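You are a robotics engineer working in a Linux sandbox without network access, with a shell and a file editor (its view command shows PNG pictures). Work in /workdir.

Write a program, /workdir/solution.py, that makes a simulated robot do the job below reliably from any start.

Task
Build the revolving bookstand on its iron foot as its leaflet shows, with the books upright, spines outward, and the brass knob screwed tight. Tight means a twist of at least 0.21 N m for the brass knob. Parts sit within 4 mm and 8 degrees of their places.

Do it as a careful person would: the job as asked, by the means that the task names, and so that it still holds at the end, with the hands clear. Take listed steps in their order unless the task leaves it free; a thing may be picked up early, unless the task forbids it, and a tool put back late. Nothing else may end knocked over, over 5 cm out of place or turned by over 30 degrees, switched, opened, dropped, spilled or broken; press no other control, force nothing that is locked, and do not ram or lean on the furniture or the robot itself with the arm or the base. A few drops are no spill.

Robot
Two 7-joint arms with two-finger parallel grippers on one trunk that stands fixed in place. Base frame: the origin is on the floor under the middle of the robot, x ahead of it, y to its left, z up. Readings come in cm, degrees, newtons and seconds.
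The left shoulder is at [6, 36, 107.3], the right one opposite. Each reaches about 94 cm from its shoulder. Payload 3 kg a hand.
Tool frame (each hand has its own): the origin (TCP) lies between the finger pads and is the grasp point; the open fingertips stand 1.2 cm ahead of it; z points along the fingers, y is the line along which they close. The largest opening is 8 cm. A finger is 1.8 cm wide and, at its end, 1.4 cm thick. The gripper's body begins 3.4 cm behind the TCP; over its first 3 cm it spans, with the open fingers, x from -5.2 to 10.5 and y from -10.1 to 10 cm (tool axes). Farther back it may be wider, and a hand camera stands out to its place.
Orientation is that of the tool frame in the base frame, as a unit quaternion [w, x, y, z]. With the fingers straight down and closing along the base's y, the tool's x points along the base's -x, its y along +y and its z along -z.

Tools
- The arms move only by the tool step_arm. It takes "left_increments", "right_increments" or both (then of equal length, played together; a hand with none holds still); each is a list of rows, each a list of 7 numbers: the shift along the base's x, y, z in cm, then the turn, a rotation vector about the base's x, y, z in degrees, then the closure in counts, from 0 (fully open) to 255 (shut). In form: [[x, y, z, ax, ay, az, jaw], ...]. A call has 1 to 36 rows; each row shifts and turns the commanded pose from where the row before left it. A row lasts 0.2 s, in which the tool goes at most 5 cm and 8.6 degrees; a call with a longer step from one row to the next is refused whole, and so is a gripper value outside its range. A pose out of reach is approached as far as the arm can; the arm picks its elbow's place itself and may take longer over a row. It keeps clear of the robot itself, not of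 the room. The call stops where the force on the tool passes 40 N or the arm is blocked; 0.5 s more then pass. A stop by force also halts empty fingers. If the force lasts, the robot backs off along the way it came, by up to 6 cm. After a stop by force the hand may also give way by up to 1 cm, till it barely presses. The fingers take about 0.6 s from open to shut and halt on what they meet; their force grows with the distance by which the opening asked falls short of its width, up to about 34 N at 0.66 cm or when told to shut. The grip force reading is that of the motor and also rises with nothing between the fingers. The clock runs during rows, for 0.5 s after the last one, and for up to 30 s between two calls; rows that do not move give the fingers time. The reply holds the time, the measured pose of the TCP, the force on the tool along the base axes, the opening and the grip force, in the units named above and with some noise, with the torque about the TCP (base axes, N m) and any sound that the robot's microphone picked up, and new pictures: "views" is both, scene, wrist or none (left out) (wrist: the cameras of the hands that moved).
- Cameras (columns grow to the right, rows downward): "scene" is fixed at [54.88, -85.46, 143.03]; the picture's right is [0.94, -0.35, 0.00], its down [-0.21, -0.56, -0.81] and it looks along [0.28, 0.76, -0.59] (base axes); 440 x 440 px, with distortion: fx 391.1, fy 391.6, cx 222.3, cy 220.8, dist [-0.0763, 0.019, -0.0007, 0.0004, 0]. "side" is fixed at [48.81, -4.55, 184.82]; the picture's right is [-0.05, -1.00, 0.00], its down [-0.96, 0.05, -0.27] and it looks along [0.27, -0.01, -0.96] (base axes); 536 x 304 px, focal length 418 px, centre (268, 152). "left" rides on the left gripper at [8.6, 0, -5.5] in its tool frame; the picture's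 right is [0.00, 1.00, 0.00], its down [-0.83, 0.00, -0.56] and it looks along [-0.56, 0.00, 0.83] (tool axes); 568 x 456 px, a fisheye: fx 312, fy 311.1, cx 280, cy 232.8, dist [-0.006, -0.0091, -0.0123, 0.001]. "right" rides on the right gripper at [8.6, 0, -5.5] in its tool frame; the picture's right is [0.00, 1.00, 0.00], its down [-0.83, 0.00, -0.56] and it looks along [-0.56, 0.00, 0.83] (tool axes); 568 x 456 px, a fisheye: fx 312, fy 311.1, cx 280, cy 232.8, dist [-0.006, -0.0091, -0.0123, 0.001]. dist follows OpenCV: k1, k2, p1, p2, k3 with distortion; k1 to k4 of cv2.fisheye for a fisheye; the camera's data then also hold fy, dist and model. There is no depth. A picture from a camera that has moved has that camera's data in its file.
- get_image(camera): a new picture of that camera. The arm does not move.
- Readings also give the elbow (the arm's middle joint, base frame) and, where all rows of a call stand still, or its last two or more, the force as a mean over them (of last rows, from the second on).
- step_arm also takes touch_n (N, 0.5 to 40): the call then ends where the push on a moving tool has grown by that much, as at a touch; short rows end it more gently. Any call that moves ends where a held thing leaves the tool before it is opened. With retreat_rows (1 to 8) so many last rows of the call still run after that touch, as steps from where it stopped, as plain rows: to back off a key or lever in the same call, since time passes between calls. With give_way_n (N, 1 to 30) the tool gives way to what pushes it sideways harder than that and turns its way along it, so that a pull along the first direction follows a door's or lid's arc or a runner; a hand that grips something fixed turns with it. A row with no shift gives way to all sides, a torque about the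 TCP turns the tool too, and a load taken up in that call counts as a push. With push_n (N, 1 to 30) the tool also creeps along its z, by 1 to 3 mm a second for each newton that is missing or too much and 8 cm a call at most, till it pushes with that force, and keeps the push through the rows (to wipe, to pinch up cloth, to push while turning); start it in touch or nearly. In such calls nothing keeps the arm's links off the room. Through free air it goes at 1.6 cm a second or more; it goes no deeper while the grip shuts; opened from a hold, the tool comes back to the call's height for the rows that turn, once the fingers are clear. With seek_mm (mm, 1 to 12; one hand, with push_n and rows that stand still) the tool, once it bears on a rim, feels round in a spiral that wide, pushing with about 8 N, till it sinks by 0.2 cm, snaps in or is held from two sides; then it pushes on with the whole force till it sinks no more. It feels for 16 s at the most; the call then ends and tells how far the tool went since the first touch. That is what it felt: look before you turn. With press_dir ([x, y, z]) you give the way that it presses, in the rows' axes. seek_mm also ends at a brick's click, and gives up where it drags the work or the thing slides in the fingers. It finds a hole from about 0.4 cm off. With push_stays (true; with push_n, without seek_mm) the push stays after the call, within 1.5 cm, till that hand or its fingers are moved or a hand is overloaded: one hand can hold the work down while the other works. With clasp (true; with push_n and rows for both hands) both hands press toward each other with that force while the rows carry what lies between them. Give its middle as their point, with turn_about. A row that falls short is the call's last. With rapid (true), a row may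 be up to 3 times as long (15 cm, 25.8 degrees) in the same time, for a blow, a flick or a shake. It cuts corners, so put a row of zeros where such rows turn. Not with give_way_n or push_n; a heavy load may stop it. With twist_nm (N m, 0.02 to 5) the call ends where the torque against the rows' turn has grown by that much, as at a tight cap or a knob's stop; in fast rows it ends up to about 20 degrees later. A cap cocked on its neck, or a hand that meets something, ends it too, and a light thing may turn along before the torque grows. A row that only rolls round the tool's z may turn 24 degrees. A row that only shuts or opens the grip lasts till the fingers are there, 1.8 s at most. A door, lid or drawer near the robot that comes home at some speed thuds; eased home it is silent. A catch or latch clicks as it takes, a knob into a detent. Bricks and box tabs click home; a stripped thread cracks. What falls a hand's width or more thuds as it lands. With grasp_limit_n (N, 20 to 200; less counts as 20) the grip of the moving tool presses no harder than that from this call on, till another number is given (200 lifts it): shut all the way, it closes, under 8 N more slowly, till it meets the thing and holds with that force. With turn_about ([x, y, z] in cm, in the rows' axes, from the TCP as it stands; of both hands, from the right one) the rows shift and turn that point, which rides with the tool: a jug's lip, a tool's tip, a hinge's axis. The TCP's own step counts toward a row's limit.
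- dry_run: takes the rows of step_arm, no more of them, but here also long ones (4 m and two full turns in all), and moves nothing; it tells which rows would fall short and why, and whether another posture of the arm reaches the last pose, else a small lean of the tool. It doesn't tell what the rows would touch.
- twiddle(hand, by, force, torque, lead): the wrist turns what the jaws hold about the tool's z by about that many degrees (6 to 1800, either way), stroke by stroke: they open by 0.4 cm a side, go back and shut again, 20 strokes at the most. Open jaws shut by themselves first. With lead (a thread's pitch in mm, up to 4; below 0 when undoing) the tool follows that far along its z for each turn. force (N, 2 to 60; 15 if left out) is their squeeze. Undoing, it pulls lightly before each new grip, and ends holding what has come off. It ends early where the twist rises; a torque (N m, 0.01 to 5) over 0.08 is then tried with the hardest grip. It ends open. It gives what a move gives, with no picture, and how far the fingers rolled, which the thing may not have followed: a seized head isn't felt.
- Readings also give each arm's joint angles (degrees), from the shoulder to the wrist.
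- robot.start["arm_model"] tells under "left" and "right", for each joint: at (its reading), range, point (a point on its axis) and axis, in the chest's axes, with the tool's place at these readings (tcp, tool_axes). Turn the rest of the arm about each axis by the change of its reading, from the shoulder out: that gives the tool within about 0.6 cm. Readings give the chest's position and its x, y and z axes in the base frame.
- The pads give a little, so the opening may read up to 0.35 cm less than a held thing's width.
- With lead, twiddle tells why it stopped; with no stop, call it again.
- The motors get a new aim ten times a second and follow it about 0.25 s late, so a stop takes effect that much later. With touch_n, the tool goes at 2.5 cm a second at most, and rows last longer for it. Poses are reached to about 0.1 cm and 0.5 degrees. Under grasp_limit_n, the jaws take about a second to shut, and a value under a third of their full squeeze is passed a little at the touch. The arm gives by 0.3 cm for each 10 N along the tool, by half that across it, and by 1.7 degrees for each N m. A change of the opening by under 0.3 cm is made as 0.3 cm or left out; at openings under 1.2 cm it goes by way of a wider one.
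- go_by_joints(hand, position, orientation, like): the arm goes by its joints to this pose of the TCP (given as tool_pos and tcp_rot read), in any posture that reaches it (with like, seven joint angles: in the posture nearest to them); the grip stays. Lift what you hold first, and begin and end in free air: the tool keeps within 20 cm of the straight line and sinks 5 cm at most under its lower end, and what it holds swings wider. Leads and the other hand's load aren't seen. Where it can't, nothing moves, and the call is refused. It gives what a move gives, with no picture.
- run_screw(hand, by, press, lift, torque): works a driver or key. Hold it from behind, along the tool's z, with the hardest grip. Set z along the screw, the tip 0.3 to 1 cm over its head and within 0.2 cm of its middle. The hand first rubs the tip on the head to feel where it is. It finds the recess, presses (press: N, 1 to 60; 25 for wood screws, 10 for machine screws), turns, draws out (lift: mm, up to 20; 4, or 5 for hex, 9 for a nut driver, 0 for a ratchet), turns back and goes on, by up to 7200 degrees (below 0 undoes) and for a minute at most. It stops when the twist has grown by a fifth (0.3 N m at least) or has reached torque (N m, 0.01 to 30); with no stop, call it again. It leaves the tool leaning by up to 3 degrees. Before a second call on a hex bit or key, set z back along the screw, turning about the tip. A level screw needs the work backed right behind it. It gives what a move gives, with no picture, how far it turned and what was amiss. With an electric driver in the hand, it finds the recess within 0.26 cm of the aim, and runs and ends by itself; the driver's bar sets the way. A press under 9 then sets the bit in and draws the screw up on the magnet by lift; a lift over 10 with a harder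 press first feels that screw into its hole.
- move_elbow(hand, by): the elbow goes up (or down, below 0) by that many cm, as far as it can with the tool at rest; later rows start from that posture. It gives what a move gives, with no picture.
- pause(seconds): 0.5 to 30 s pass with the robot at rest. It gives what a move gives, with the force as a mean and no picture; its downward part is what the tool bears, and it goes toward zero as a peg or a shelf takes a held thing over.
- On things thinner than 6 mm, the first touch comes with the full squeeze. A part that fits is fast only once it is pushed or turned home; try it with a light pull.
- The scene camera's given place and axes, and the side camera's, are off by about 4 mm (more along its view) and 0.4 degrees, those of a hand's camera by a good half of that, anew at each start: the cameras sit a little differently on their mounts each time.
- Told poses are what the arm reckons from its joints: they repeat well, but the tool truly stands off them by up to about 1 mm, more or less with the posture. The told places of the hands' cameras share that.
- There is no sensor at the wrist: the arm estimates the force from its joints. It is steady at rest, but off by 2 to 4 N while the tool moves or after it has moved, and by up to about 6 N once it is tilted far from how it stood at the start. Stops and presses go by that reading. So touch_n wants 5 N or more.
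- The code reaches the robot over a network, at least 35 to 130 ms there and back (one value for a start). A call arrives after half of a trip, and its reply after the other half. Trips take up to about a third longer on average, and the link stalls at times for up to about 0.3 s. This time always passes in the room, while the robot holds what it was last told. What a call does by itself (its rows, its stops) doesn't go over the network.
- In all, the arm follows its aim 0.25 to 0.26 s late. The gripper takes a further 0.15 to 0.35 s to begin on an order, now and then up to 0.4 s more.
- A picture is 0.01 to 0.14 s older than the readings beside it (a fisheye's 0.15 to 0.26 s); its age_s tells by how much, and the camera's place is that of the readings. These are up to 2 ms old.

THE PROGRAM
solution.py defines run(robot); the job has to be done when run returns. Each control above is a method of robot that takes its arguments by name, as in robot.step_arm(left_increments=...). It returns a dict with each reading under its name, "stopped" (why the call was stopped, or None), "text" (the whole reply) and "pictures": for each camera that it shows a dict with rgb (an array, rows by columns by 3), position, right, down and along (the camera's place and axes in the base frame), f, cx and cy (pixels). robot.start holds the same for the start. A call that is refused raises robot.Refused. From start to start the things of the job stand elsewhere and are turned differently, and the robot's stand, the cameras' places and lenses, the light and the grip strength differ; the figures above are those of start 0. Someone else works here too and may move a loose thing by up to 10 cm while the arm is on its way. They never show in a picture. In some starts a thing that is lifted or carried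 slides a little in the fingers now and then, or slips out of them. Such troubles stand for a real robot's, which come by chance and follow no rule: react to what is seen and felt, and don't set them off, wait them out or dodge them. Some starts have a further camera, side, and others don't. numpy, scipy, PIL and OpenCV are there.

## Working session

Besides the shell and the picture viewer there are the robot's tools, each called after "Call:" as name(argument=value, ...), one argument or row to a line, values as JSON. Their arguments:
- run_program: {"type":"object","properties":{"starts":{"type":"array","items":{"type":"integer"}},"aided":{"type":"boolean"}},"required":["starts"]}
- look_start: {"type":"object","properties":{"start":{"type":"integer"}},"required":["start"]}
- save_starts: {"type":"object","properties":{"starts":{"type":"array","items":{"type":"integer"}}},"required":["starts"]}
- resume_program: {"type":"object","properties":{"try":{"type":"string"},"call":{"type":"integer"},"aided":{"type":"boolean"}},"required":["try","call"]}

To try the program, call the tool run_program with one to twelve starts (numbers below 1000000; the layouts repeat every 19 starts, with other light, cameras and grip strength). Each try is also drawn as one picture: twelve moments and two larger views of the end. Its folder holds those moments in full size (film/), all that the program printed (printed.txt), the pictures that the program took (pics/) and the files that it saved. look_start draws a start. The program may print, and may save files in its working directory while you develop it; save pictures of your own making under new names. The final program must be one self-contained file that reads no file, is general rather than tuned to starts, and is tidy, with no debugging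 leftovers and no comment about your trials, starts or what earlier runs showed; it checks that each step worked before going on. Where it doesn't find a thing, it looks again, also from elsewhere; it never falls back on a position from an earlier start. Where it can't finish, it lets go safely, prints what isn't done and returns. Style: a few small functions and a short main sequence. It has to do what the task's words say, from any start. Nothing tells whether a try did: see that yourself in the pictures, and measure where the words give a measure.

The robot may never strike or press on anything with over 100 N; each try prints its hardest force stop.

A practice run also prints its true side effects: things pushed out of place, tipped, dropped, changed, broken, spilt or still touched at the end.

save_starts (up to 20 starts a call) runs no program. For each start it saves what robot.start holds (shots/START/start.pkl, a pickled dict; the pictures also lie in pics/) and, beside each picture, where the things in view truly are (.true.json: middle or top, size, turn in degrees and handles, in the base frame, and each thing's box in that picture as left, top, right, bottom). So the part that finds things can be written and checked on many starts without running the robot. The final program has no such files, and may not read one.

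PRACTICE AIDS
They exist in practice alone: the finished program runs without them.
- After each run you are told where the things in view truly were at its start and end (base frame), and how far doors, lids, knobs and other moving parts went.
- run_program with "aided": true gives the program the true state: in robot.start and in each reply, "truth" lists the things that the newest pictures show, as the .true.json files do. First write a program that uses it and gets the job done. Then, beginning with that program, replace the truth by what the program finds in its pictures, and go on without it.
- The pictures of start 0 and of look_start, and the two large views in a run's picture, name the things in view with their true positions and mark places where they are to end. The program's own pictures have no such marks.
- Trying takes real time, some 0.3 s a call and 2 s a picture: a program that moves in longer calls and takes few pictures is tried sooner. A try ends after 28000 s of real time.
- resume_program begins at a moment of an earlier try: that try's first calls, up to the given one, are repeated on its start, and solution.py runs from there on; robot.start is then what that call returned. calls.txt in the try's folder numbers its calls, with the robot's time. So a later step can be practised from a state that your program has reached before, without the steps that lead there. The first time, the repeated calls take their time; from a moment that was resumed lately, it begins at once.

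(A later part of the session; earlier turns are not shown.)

```bash
cd /workdir && wc -l src/* && ls dev | head -100
```

```text
   97 src/a_base.py
  167 src/b_shapes.py
  278 src/c_vision.py
  134 src/d_arm.py
   79 src/e_books.py
  148 src/f_find.py
  226 src/g_plan.py
  253 src/h_bench.py
  233 src/i_hands.py
  285 src/j_job.py
 1900 total
P_left.pkl
P_right.pkl
_a.py
_b.py
_e.py
ba.py
ba0.py
build.sh
cam.py
ck.py
dr.py
drop.py
drops
dv.py
e1.py
e2.py
e3.py
e4.py
e5.py
e6.py
e7.py
e8.py
e9.py
fl.py
k1.py
k2.py
k3.py
kall.sh
kin.py
kl.sh
kv.py
kview.py
lay
lc.sh
lg.sh
log.py
m1.py
m2.py
m3.py
m4.py
m5.py
m6.py
m7.py
meas.py
mont.py
off.py
old_turn
p1.py
phys.py
pics.py
pv.py
rall.sh
rec.py
recs.py
rep.py
res.py
resurvey.py
s1.py
s2.py
sl.py
sl2.py
sl3.py
sl4.py
slides.py
st.py
sub.py
t1.py
t10.py
t11.py
t12.py
t2.py
t20.py
t21.py
t22.py
t2b.py
t3.py
t4.py
t5.py
t6.py
t7.py
t8.py
t9.py
tp.py
tq.py
tr.py
watch.py
why.py
why2.py
why3.py
x1.py
x1a.py
x1b.py
x2.py
x2b.py
x3.py
x4.py
x5.py
x5lib.py
x6.py
xlib.py
```

```bash
cd /workdir && cat src/j_job.py src/h_bench.py
```

```text
# ---------------------------------------------------------------- the job

def room_for(site, places=()):
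    """Stand-ins for the finished stand, its shelf at the site, and for the way into these books' places."""
    return [Part("stand", site), *(Part("mouth", site @ place.pose @ shift(6.9, 0.2)) for place in places)]


def in_the_way(part, sites, places=()):
    """At which sites the part would be in the way of the stand, or of the books that go to these places."""
    points = carry_points(inverse(sites) @ part.pose, part.shape.sparse)
    if part.kind == "shelf":
        return (length(points[..., :2]) < 6.7).any(-1)
    blocks = (np.abs(points[..., :2]) < 8.4).all(-1)
    for mouth in room_for(np.eye(4), places)[1:]:
        blocks |= inside(carry_points(inverse(mouth.pose), points), mouth.shape.cores)
    return blocks.any(-1)


def serves(arm, sites, place, reserve=0.7):
    """At which sites the arm can slide a book into this place and push it home."""
    hands = np.array([hand_pose(9.6, 0.7, 7.3, 193), hand_pose(9.6, 0, 11, 180), hand_pose(6.8, 0, 5.5, 180, 5)])
    return arm.reaches(sites[:, None] @ place.pose @ hands, reserve).all(1)


def places_up_to(colour):
    return BOOK_PLACES[:[place.colour for place in BOOK_PLACES].index(colour) + 2]


def on_its_side(colour, poses, sites):
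    """Whether a book needn't pass the stand to get to its bay."""
    return (poses - sites)[..., 1, 3] * (sites @ QUARTERS[COLOURS.index(colour)])[..., 1, 0] > 0


def detours(bench, sites):
    """For each site, how many books would have to be put down on their way to the stand."""
    count = np.zeros(len(sites))
    for book in bench.all("book"):
        earlier = places_up_to(book.colour)[:-2]
        count += np.maximum(1.5 * ~on_its_side(book.colour, book.pose, sites), 0.7 * in_the_way(book, sites, earlier))
    return count


def choose_site(bench):
    """Where the shelf is to be: with every bay in reach of the arm on its side, every slot in reach of
    the arm next to the dividers, and the least to be moved for it."""
    foot, mat = bench.one("foot"), bench.one("mat")
    spots = [foot.pose[:2, 3], *itertools.product(np.arange(66, 70, 0.5), range(-4, 5))]
    sites = np.vstack([shift(*spot, MAT + 2) @ spins(1.5) for spot in spots])
    for place in BOOK_PLACES:
        reserves = 0.9 + 0.5 * (sites[:, :2, 3] != spots[0]).any(1, keepdims=True)
        sites = sites[np.where((sites @ place.pose)[:, 1, 0] > 0, *(serves(arm, sites, place, reserves) for arm in bench.arms))]
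    moved, fitter = length(sites[:, :2, 3] - spots[0]), bench.arms[int(bench.one("divider").pose[1, 3] < 0)]
    costs = 12 * (moved > 0) + 0.2 * moved + 5 * np.maximum(68.5 - sites[:, 0, 3], 0) + 6 * detours(bench, sites)
    costs += 100 * ((np.abs(sites[:, 1, 3]) > 5) | (sites[:, 0, 3] < mat.pose[0, 3] - 10))
    costs += sum(20 * ~fitter.reaches(sites @ place.pose @ hand_pose(1.2, 0, 11, 180), 1.2) for place in STEPS[1])
    for part in bench.all("knob", "top", "shelf", "divider rack", "post rack"):
        costs += {"knob": 5, "top": 15, "shelf": 30}.get(part.kind, 100) * in_the_way(part, sites, BOOK_PLACES)
    return sites[costs.argmin()]


def free_spots(bench, part, reserved, foci):
    """Places on the mat with room round them, in easy reach and away from the table's edge: a few near each focus."""
    others = bench.relief([part], 0.25, reserved).heights
    free = (np.abs(others - MAT) < 0.2) & (GRID[..., 0] > 57.5)
    room, spots = np.minimum(CELL * ndimage.distance_transform_edt(free), 6), []
    stretch = np.maximum(np.min([length(GRID - arm.shoulder[:2]) for arm in bench.arms], 0), 74)
    for focus in foci * (5 if bench.setbacks < 1.4 else 10):
        if room.max() > 3:
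            worth = np.where(room > 3, room - 0.2 * length(GRID - focus) - 0.7 * stretch, -np.inf)
            spots.append(GRID[np.unravel_index(worth.argmax(), CELLS)])
            room[length(GRID - spots[-1]) < 4] = 0
    return spots


def stations(bench, part, site, places=(), kept_free=(), upright_only=False):
    """A goal of free spots on the mat, clear of the way to these places, with each way the part can rest there."""
    shape, relief, roomy = part.shape, bench.relief([part], 0.75), bench.relief([part], 1)
    sides = [] if part.kind == "post" else [np.eye(4)]
    if part.kind == "post" or (not upright_only and tilt_of(part.pose) > 20):
        sides += {"book": [turn(x=90), turn(x=-90), turn(y=90), turn(y=-90)], "divider": [turn(x=90)],
                  "post": [turn(x=90)], "knob": [turn(x=90)]}.get(part.kind, [])
    bound_for = site @ QUARTERS[COLOURS.index(part.colour)] @ shift(14) if part.colour else part.pose
    foci = [bound_for[:2, 3], (60, 0), *([part.pose[:2, 3]] if tilt_of(part.pose) < 20 else [(72, 28), (72, -32)])]
    stances = np.array([shape.resting(yaw @ side @ shift(z=-shape.height / 2)) for side in sides for yaw in spins(30)])
    poses = np.vstack([stances[:0]] + [shift(*spot) @ stances for spot in free_spots(bench, part, [*room_for(site, places), *kept_free], foci)])
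    poses = poses[roomy.clearance(poses, shape.sparse) > -0.15]
    poses = poses[[not in_the_way(Part(part.kind, pose), site, places) for pose in poses]]
    costs = 0.15 * length(poses[:, :2, 3] - foci[0]) + 4 * (bench.relief([part], 2.75).clearance(poses, shape.sparse) < -3)
    return Goal(poses, LIFT * UP, relief, costs)


def waiting_places(bench, site, kept_free, sided, part):
    """Goals out of the way of the work, where the finished stand won't keep the hands from the part.
    A book is to be able to go from there straight to its bay."""
    places = places_up_to(part.colour) if part.colour else BOOK_PLACES
    goal = stations(bench, part, site, [place for place in places if not bench.occupant(place)], kept_free, True)
    taking = ways_to_take(bench.arms, part.kind, goal.poses, bench.relief([part], 0.75, room_for(site)))[0]
    taking += 9 * ~grasps_of(part.kind).final
    if part.colour:
        taking += 9 * ~np.array([serves(arm, site[None], places[-1], 0.4) for arm in bench.arms])[:, None]
        taking += np.where(on_its_side(part.colour, goal.poses, site), 0, np.inf if sided else 9)[:, None]
    return [goal._replace(costs=goal.costs + taking.min((0, 2)))]


def seats(bench, places, part):
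    """Goals for bringing the part to one of the places, the farthest first."""
    base, relief, goals = bench.base(places[0]), bench.relief([part]), []
    for place in places:
        pose, barred = base.pose @ place.pose, []
        if place.kind == "book":
            pose, barred = pose @ STICKING_OUT, [arm for arm in bench.arms if not serves(arm, base.pose[None], place, 0.4)]
        goals.append(Goal(pose[None], np.round(pose[:3, :3] @ place.entry, 1), relief,
                          -0.4 * length((pose - part.pose)[:2, 3]), place, barred))
    return goals


def covered(bench, part):
    """Whether the shelf hangs over some of the part."""
    if part.kind == "shelf" or not bench.occupant(PLACES[0]):
        return False
    points = carry_points(inverse(bench.one("shelf").pose) @ part.pose, part.shape.sparse)
    return inside(points, np.array([[(0, 0, -2.2), (7.4, 7.4, 2)]])).any()


def best_plan(bench, parts, find_goals, site=None):
    """The best plan for any of the parts. With the stand's site given, it goes by way of stations if it must."""
    for indirect in (False, True)[:1 + (site is not None)]:
        plans = [plan_move(bench.arms, part, bench.relief([part]), find_goals(part), [stations(bench, part, site)] if indirect else [], bench.luck)
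                 for part in parts if not covered(bench, part)]
        if any(plans):
            return min(filter(None, plans), key=lambda plan: plan.cost)
    return None


def follow(bench, plan):
    """Take the part to a station or to its place."""
    arm, goal, place = plan.arm, plan.goal, plan.goal.place
    if not place:
        if pick(bench, plan):
            carry(bench, arm, shift(*goal.entry) @ plan.pose)
            set_down(bench, arm, plan.pose)
        return
    base = bench.base(place)
    seat = inverse(base.pose) @ plan.pose
    if place.kind in ("shelf", "top"):
        bench.travel(arm, shift(z=6) @ plan.pose @ plan.grasp)
        bench.confirm(arm, base)
    if not pick(bench, plan):
        return
    if place.kind == "knob":
        return screw_on(bench, arm, place)
    carry(bench, arm, shift(*goal.entry) @ base.pose @ seat)
    (slide_in if place.kind == "book" else insert)(bench, arm, place, seat)
    release(arm, GAP / 2 if place.kind == "book" else GAP)
    if place.kind in ("divider", "post"):
        return bench.check(arm, plan.part, place)
    plan.part.pose = base.pose @ seat
    bench.confirm(arm, plan.part)


def put_aside(bench, parts, site, kept_free=(), sided=False):
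    """Move one of the parts to a free spot, if sided on the side of its bay. Tells whether that could be done."""
    plan = best_plan(bench, parts, functools.partial(waiting_places, bench, site, kept_free, sided), site)
    if plan:
        follow(bench, plan)
    return bool(plan)


def set_free(bench, part, loose, site):
    """Drag a fallen part that can't be taken into the open, or else take a book away from it. Tells whether either could be done."""
    overhead = [other for other in bench.parts if other.cloud()[:, 2].min() > part.cloud()[:, 2].max()]
    plan = plan_drag(bench.arms, part, bench.relief([part]), bench.relief([part, *overhead], 0), bench.luck)
    gaps = {book: length(book.middle() - part.middle()) for book in loose if book.kind == "book" and book is not part}
    near = sorted((book for book in gaps if gaps[book] < 14), key=gaps.get)
    clearing = [Part("clearing", shift(*part.middle()))]
    if (not plan or tilt_of(part.pose) < 6) and any(put_aside(bench, [book], site, clearing) for book in near):
        return True
    if plan:
        drag(bench, plan)
    return bool(plan)


def shut_in(bench, parts, site):
    """Those of the parts that the finished stand would keep the hands from."""
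    relief = bench.relief([part for part in bench.parts if part.kind not in FIXTURES], 0.25, room_for(site))
    return [part for part in parts if part.kind != "shelf" and length(part.middle() - site[:3, 3]) < 24
            and np.isinf(ways_to_take(bench.arms, part.kind, part.pose[None], relief)[0]).all()]


def advance(bench, places):
    """Do the next thing that brings a part to one of these places."""
    kind, colour, foot = places[0].kind, places[0].colour, bench.one("foot")
    if kind == "book" and bench.sticking_out(places[0]):
        return push_home(bench, bench.sticking_out(places[0]), places[0])
    site = choose_site(bench) if kind == "shelf" else bench.one("shelf").pose
    placed = bench.placed()
    for place in filter(bench.occupant, PLACES[1:-2]):
        bench.occupant(place).pose = bench.base(place).pose @ place.pose
    loose = [part for part in bench.parts if part.kind not in (*FIXTURES, "foot") and part not in placed]
    for part in loose:
        if not part.shape.period and tilt_of(part.pose) > 6:
            part.pose = levelled(part.pose)
    parts = [part for part in loose if (part.kind, part.colour) == (kind, colour)]
    if not parts:
        raise Trouble(f"can't find a {colour or 'loose'} {kind}")
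    strays = [part for part in loose if in_the_way(part, site, places * (kind == "book"))] + shut_in(bench, loose, site)
    if put_aside(bench, [part for part in loose if part in strays and part not in parts], site):
        return
    across = [book for book in bench.all("book") if not on_its_side(book.colour, book.pose, site)]
    if len(placed) == 1 and put_aside(bench, across, site, sided=True):
        return
    if kind == "shelf" and length((site - foot.pose)[:2, 3]) > 0:
        plan = best_plan(bench, [foot], lambda _: [Goal(shift(z=-2) @ site[None], LIFT * UP, bench.relief([foot]))])
    else:
        foot.pose = shift(z=-2) @ site
        plan = best_plan(bench, [part for part in parts if part in strays] or parts, functools.partial(seats, bench, places), site)
    if plan:
        return follow(bench, plan)
    bench.setbacks += 0.5
    if not any(set_free(bench, part, loose, site) for part in dict.fromkeys(strays + parts)):
        raise Trouble(f"no way to take the {parts[0]} to its place")


def let_go(bench):
    """Put back what a hand still holds, and draw both hands clear."""
    for arm in bench.arms:
        try:
            if arm.load:
                arm.move(shift(z=0.5) @ arm.aim, stride=EASY)
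                carry(bench, arm, shift(z=LIFT) @ arm.source)
                arm.move(arm.source @ inverse(arm.hold), stride=0.4, touch_n=7)
        except Trouble:
            if arm.load:
                arm.move(shift(z=MAT - arm.load.cloud()[:, 2].min()) @ arm.aim, touch_n=7)
        arm.load = None
        if arm.jaw == 255 and arm.opening > 0.3:
            arm.grip(arm.opening + GAP)
        if arm.aim[2, 3] < 98:
            arm.move(arm.aim @ shift(z=-0.6), stride=EASY)
            arm.move(arm.aim @ BACKED, stride=1.5)
            arm.move(shift(z=100 - arm.aim[2, 3]) @ arm.aim)


def open_places(bench):
    """The empty places of the first step that isn't done."""
    for step in STEPS:
        places = [place for place in step if not bench.occupant(place)]
        if places:
            return places
    return []


def work(bench):
    """Do the next thing. Everything is looked over after a fall, and before the top plate hides it."""
    if not bench.surveyed or any(arm.heard for arm in bench.arms):
        return bench.survey()
    count, bench.setbacks = len(bench.placed()), bench.setbacks + 0.1
    if count:
        bench.name_bays()
    advance(bench, open_places(bench))
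    if len(bench.placed()) > count:
        bench.setbacks, bench.ghosts = 0, []
        bench.surveyed &= len(bench.placed()) != len(PLACES) - 2


def run(robot):
    bench = Bench(robot)
    for _ in range(300):
        if (bench.tight and bench.surveyed) or bench.setbacks > 12:
            break
        try:
            work(bench)
        except (Trouble, robot.Refused) as trouble:
            print(trouble)
            if isinstance(trouble, Slip):
                bench.parts.remove(trouble.part)
            let_go(bench)
            bench.surveyed, bench.setbacks = False, bench.setbacks + 1
    for arm in bench.arms:
        with contextlib.suppress(Trouble):
            bench.park(arm)
    undone = [f"{place.colour or ''} {place.kind}".strip() for place in PLACES if not bench.occupant(place)]
    print("Not in place: " + ", ".join(undone) if undone else "Done.")


# ---------------------------------------------------------------- the leaflet

# A part's place on the shelf (the shelf's own: on the foot), where it comes in from, and how deep it sinks.
Place = collections.namedtuple("Place", "kind colour pose entry depth")
STEPS = [[Place("shelf", None, shift(z=2), (0, 0, 3.9), 3.1)],
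         [Place("divider", None, bay @ shift(4.475, 1.095, 0.4), (1.2, 0, 1.8), 1.0) for bay in QUARTERS],
         [Place("post", None, bay @ shift(6.6, -6.6, 0.5), (0.9, -0.9, 1.7), 0.9) for bay in QUARTERS],
         *[[Place("book", colour, QUARTERS[COLOURS.index(colour)] @ shift(4.45, side, 1.4), (5, 0, 0.7), 0)]
           for colour in ("blue", "red", "green", "yellow") for side in (-1.03, -4.24)],
         [Place("top", None, shift(z=10), (0, 0, 4.2), 2.0)],
         [Place("knob", None, shift(z=12.17), (0, 0, 2.2), 1.25)]]
PLACES = [place for step in STEPS for place in step]
BOOK_PLACES = [place for place in PLACES if place.kind == "book"]
STICKING_OUT = shift(x=2)

VIEWPOINTS = {"left": [(62, 24, 0), (67, 6, 0), (73, 8, -90), (77, -3, -180), (80, 20, -180), (71, 26, -100)],
              "right": [(64, -37, 0), (69, -19, 0), (75, -17, 90), (75, -15, 180), (82, -33, 180), (69, -39, 100)]}


# ---------------------------------------------------------------- the bench

class Bench:
    """What the robot knows of the parts, and how it learns more."""

    def __init__(self, robot):
        self.robot, self.arms = robot, [Arm(robot, side) for side in ("left", "right")]
        self.parts, self.ghosts, self.earliest, self.surveyed, self.tight = [], [], [], False, False
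        self.setbacks, self.random = 0, np.random.default_rng(1)

    def all(self, *kinds):
        return [part for part in self.parts if part.kind in kinds]

    def one(self, kind):
        if not self.all(kind):
            raise Trouble(f"can't find the {kind}")
        return self.all(kind)[0]

    def luck(self, size):
        """Noise for the planner, so that it doesn't repeat what has just failed."""
        return self.random.uniform(0, np.clip(1.5 * (self.setbacks - 0.7), 0, 12), size)

    # ------------------------------------------------------------ the stand

    def base(self, place):
        return self.one("foot" if place.kind == "shelf" else "shelf")

    def occupant(self, place):
        if not self.all("foot" if place.kind == "shelf" else "shelf"):
            return None
        pose, parts = self.base(place).pose @ place.pose, self.all(place.kind)
        if place.kind == "shelf":
            return next((part for part in parts if (np.abs(part.pose - pose)[:3, 3] < (2, 2, 0.5)).all()), None)
        if place.kind == "knob" and not self.tight:
            return None
        return next((part for part in parts if part.colour == place.colour and part.is_at(pose, 0.38, 7)), None)

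    def sticking_out(self, place):
        """The book that stands part way in this place, if any."""
        pose = self.one("shelf").pose @ place.pose
        return next((book for book in self.all("book") for out in np.arange(0.3, 3.1, 0.2)
                     if book.colour == place.colour and book.is_at(pose @ shift(out), 0.45, 10)), None)

    def placed(self):
        return [part for part in map(self.occupant, PLACES) if part]

    def riders(self):
        """The parts that rest on the shelf, and the foot under it."""
        if not self.occupant(PLACES[0]):
            return []
        back = inverse(self.one("shelf").pose)
        stand = np.array([[(0, 0, 9), (8, 8, 7.5)], [(0, 0, 0.5), (2, 2, 1)]])
        held = [arm.load for arm in self.arms]
        return [part for part in self.parts if part.kind != "shelf" and part not in held
                and inside(carry_points(back, part.middle()[None]), stand)]

    @contextlib.contextmanager
    def moving_shelf(self):
        """What rests on the shelf goes along with what is done to its pose meanwhile."""
        shelf, riders = self.one("shelf"), self.riders()
        before = shelf.pose
        try:
            yield shelf
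        finally:
            for part in riders:
                part.pose = shelf.pose @ inverse(before) @ part.pose

    def landmark(self):
        """What shows best of the stand."""
        return self.occupant(PLACES[-2]) or self.one("shelf")

    def follow_stand(self, views, guesses=()):
        """Fit the stand anew, also from these guesses of its landmark's pose, and tell how well the views
        bear it out. Where they show little of it, it is taken to be where it was."""
        landmark = self.landmark()
        found, others = landmark.twin(), [part for part in self.parts if part is not landmark]
        fit([found], views, others)
        if found.seen < 25:
            return SURE
        if found.support < 0.55:
            guesses = [*guesses, *(shift(*0.25 * offset) @ landmark.pose for offset in SPIRAL[1:8])]
        refit(found, [found.pose, *guesses], views, others, bias=0.06)
        with self.moving_shelf() as shelf:
            shelf.pose = found.pose @ inverse(landmark.pose) @ shelf.pose
        return found.support

    def find_stand(self, views):
        """Tells whether the stand is to be seen, however it has been turned or moved."""
        landmark = self.landmark()
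        turned = landmark.pose @ turn(z=-45) @ spins(3, 90)
        if self.follow_stand(views, turned[::2]) < SURE:
            centred = shift(*-turned[0, :2, 3]) @ turned
            self.follow_stand(views, Sweep(views, []).proposals([Part(landmark.kind, np.eye(4))], centred, 6))
        return self.follow_stand(views) > LIKELY

    def name_bays(self):
        """Of the shelf's four like poses, take the one that has the most books in their bays, or the easiest."""
        shelf = self.one("shelf")
        poses = shelf.pose @ QUARTERS
        worth = -0.1 * detours(self, poses)
        for index, shelf.pose in enumerate(poses):
            worth[index] += sum(bool(self.occupant(place) or self.sticking_out(place)) for place in BOOK_PLACES)
        shelf.pose = poses[worth.argmax()]

    # ------------------------------------------------------------ moving about

    def relief(self, without=(), margin=0.25, reserved=()):
        return Relief([part for part in [*self.parts, *reserved] if part not in without], margin)

    def park(self, arm):
        home = hand_pose(48, 48 * arm.sign, 105)
        if length(arm.aim[:3, 3] - home[:3, 3]) > 2:
            arm.go(*plan_route(arm, home, self.relief(margin=1)))
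        if arm.wound_up:
            arm.unwind()

    def travel(self, arm, end, alone=True):
        """Bring the hand to end, gently where it comes down among the parts."""
        for other in self.arms:
            if (arm.wound_up and not arm.load) if other is arm else alone:
                self.park(other)
        rise, across = plan_route(arm, end, self.relief([arm.load], 0.75))
        near = shift(z=min(across[-1, 2, 3] - end[2, 3], 3)) @ end
        arm.go(rise, across, near, stride=2.6 if arm.load else 3.8)
        if near[2, 3] > end[2, 3] + 0.05:
            arm.go(end, touch_n=10)

    # ------------------------------------------------------------ looking

    def tour(self, scatter):
        """Pictures of the whole bench, from viewpoints that are scattered by so much."""
        views = []
        for arm in self.arms:
            self.park(arm)
        for arm in self.arms:
            arm.jaw = 0
            for viewpoint in VIEWPOINTS[arm.side]:
                x, y, yaw = viewpoint + scatter * self.random.uniform((-6, -7, -20), (1, 7, 20))
                pose = hand_pose(x, y, 100, yaw, -15)
                if arm.reaches(pose):
                    arm.go(pose)
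                    views.append(arm.view())
            self.park(arm)
        return views

    def close_ups(self, part):
        """Pictures of a part from several sides, by the arm that is best placed for them."""
        hands = np.array([hand_pose(*part.middle() + 9 * UP, yaw, lean) for lean in (0, 20) for yaw in range(-180, 180, 30)])
        hands[:, 2, 3] += 1.5 + lifts(hands, 8, self.relief(margin=1.5))
        arm = max(self.arms, key=lambda arm: arm.reaches(hands, 2).sum() + arm.sign * hands[0, 1, 3] / 100)
        within = arm.reaches(hands, 2)
        within[12:] &= within[:12].sum() < 3
        hands, views = sorted(hands[within], key=lambda hand: arm.coordinates(hand)[5]), []
        for hand in hands[::len(hands) // 3 or 1]:
            self.travel(arm, hand)
            views.append(arm.view())
        return views

    def survey(self):
        """Look over the bench till all the parts are found, and closely at those that are in doubt."""
        views, examined = self.tour(0), []
        for rounds_left in range(4, -1, -1):
            complete, placed = self.recognise(views), self.placed()
            doubtful = [part for part in self.parts if part.kind not in FIXTURES and part not in placed
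                        and (part.support < (LIKELY if part.kind == "post" else SURE) or tilt_of(part.pose) > 6 or part in self.riders() and part.kind != "foot")
                        and all(length(part.middle() - spot) > 3 for spot in examined)][:2]
            if not rounds_left or len(views) > 36 or (complete and not doubtful):
                break
            examined += [part.middle() for part in doubtful]
            views += [view for part in doubtful for view in self.close_ups(part)] or self.tour(1)
        if not self.earliest and len(self.parts) == sum(COUNTS.values()):
            self.earliest = views
            for view in views:
                view.explain(self.parts, 7)
        self.surveyed = True
        for arm in self.arms:
            arm.heard = False

    def recognise(self, views):
        for view in views:
            view.explain([])
        if not self.all("shelf"):
            self.parts += [part for part in calibrate(views) if not any(map(part.overlaps, self.parts))]
        search = Search(views, self.ghosts, self.earliest)
        if self.occupant(PLACES[0]) and self.find_stand(views):
            hidden_by_top = bool(self.occupant(PLACES[-2]))
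            search.found = [self.one("foot")] + [part for part in self.placed() if part.kind != "knob" and (
                hidden_by_top or part.kind == "shelf" or still_seated(part, views, self.parts))]
        search.consider([part for part in self.parts if part not in search.found], self.parts, LIKELY)
        self.parts = search.found
        for kind in filter(search.missing, ("divider rack", "post rack")):
            search.seek_rack(kind)
        search.seek(standing, ("shelf", "top", "foot", "mat", "table"), LIKELY)
        search.consider([part for part in self.expected() if search.missing(part.kind)], self.parts, LIKELY)
        for stances in (standing, lying, leaning):
            search.seek(stances, COUNTS)
        search.make_do()
        for book in self.all("book"):
            read_book(book, views, self.parts)
        if self.all("book") and self.all("shelf"):
            name_colours(self.all("book"))
            self.name_bays()
        return not any(map(search.missing, COUNTS))

    def expected(self):
        """Parts as they would stand in the racks and on the stand."""
        parts = [part for rack in self.all("divider rack", "post rack") for part in rack_parts(rack)]
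        for place in PLACES:
            if self.all("foot") and self.all("shelf"):
                parts += [Part(place.kind, self.base(place).pose @ place.pose @ shift(z=lift))
                          for lift in (0, place.depth) if place.depth or not lift]
        return [part for part in parts if not any(map(part.overlaps, self.parts))]

    def check(self, arm, part, place):
        """Look whether a part that was just put in its place sits there."""
        view, part.pose = arm.view(), self.base(place).pose @ place.pose
        self.follow_stand([view])
        if not still_seated(part, [view], self.parts):
            raise Trouble(f"the {part} doesn't seem to sit in its place")

    def confirm(self, arm, part):
        """Look at a part from where the hand is, and correct its pose."""
        view = arm.view()
        if part in self.riders():
            self.follow_stand([view])
        before = part.pose
        with self.moving_shelf() if part.kind == "shelf" else contextlib.nullcontext():
            refit(part, [shift(*0.17 * offset) @ before for offset in SPIRAL], [view], self.parts)
        if part.support < POSSIBLE and part.seen > 6:
            self.ghosts.append(Part(part.kind, before))
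            raise Trouble(f"the {part} isn't where it was expected")
        return view
```

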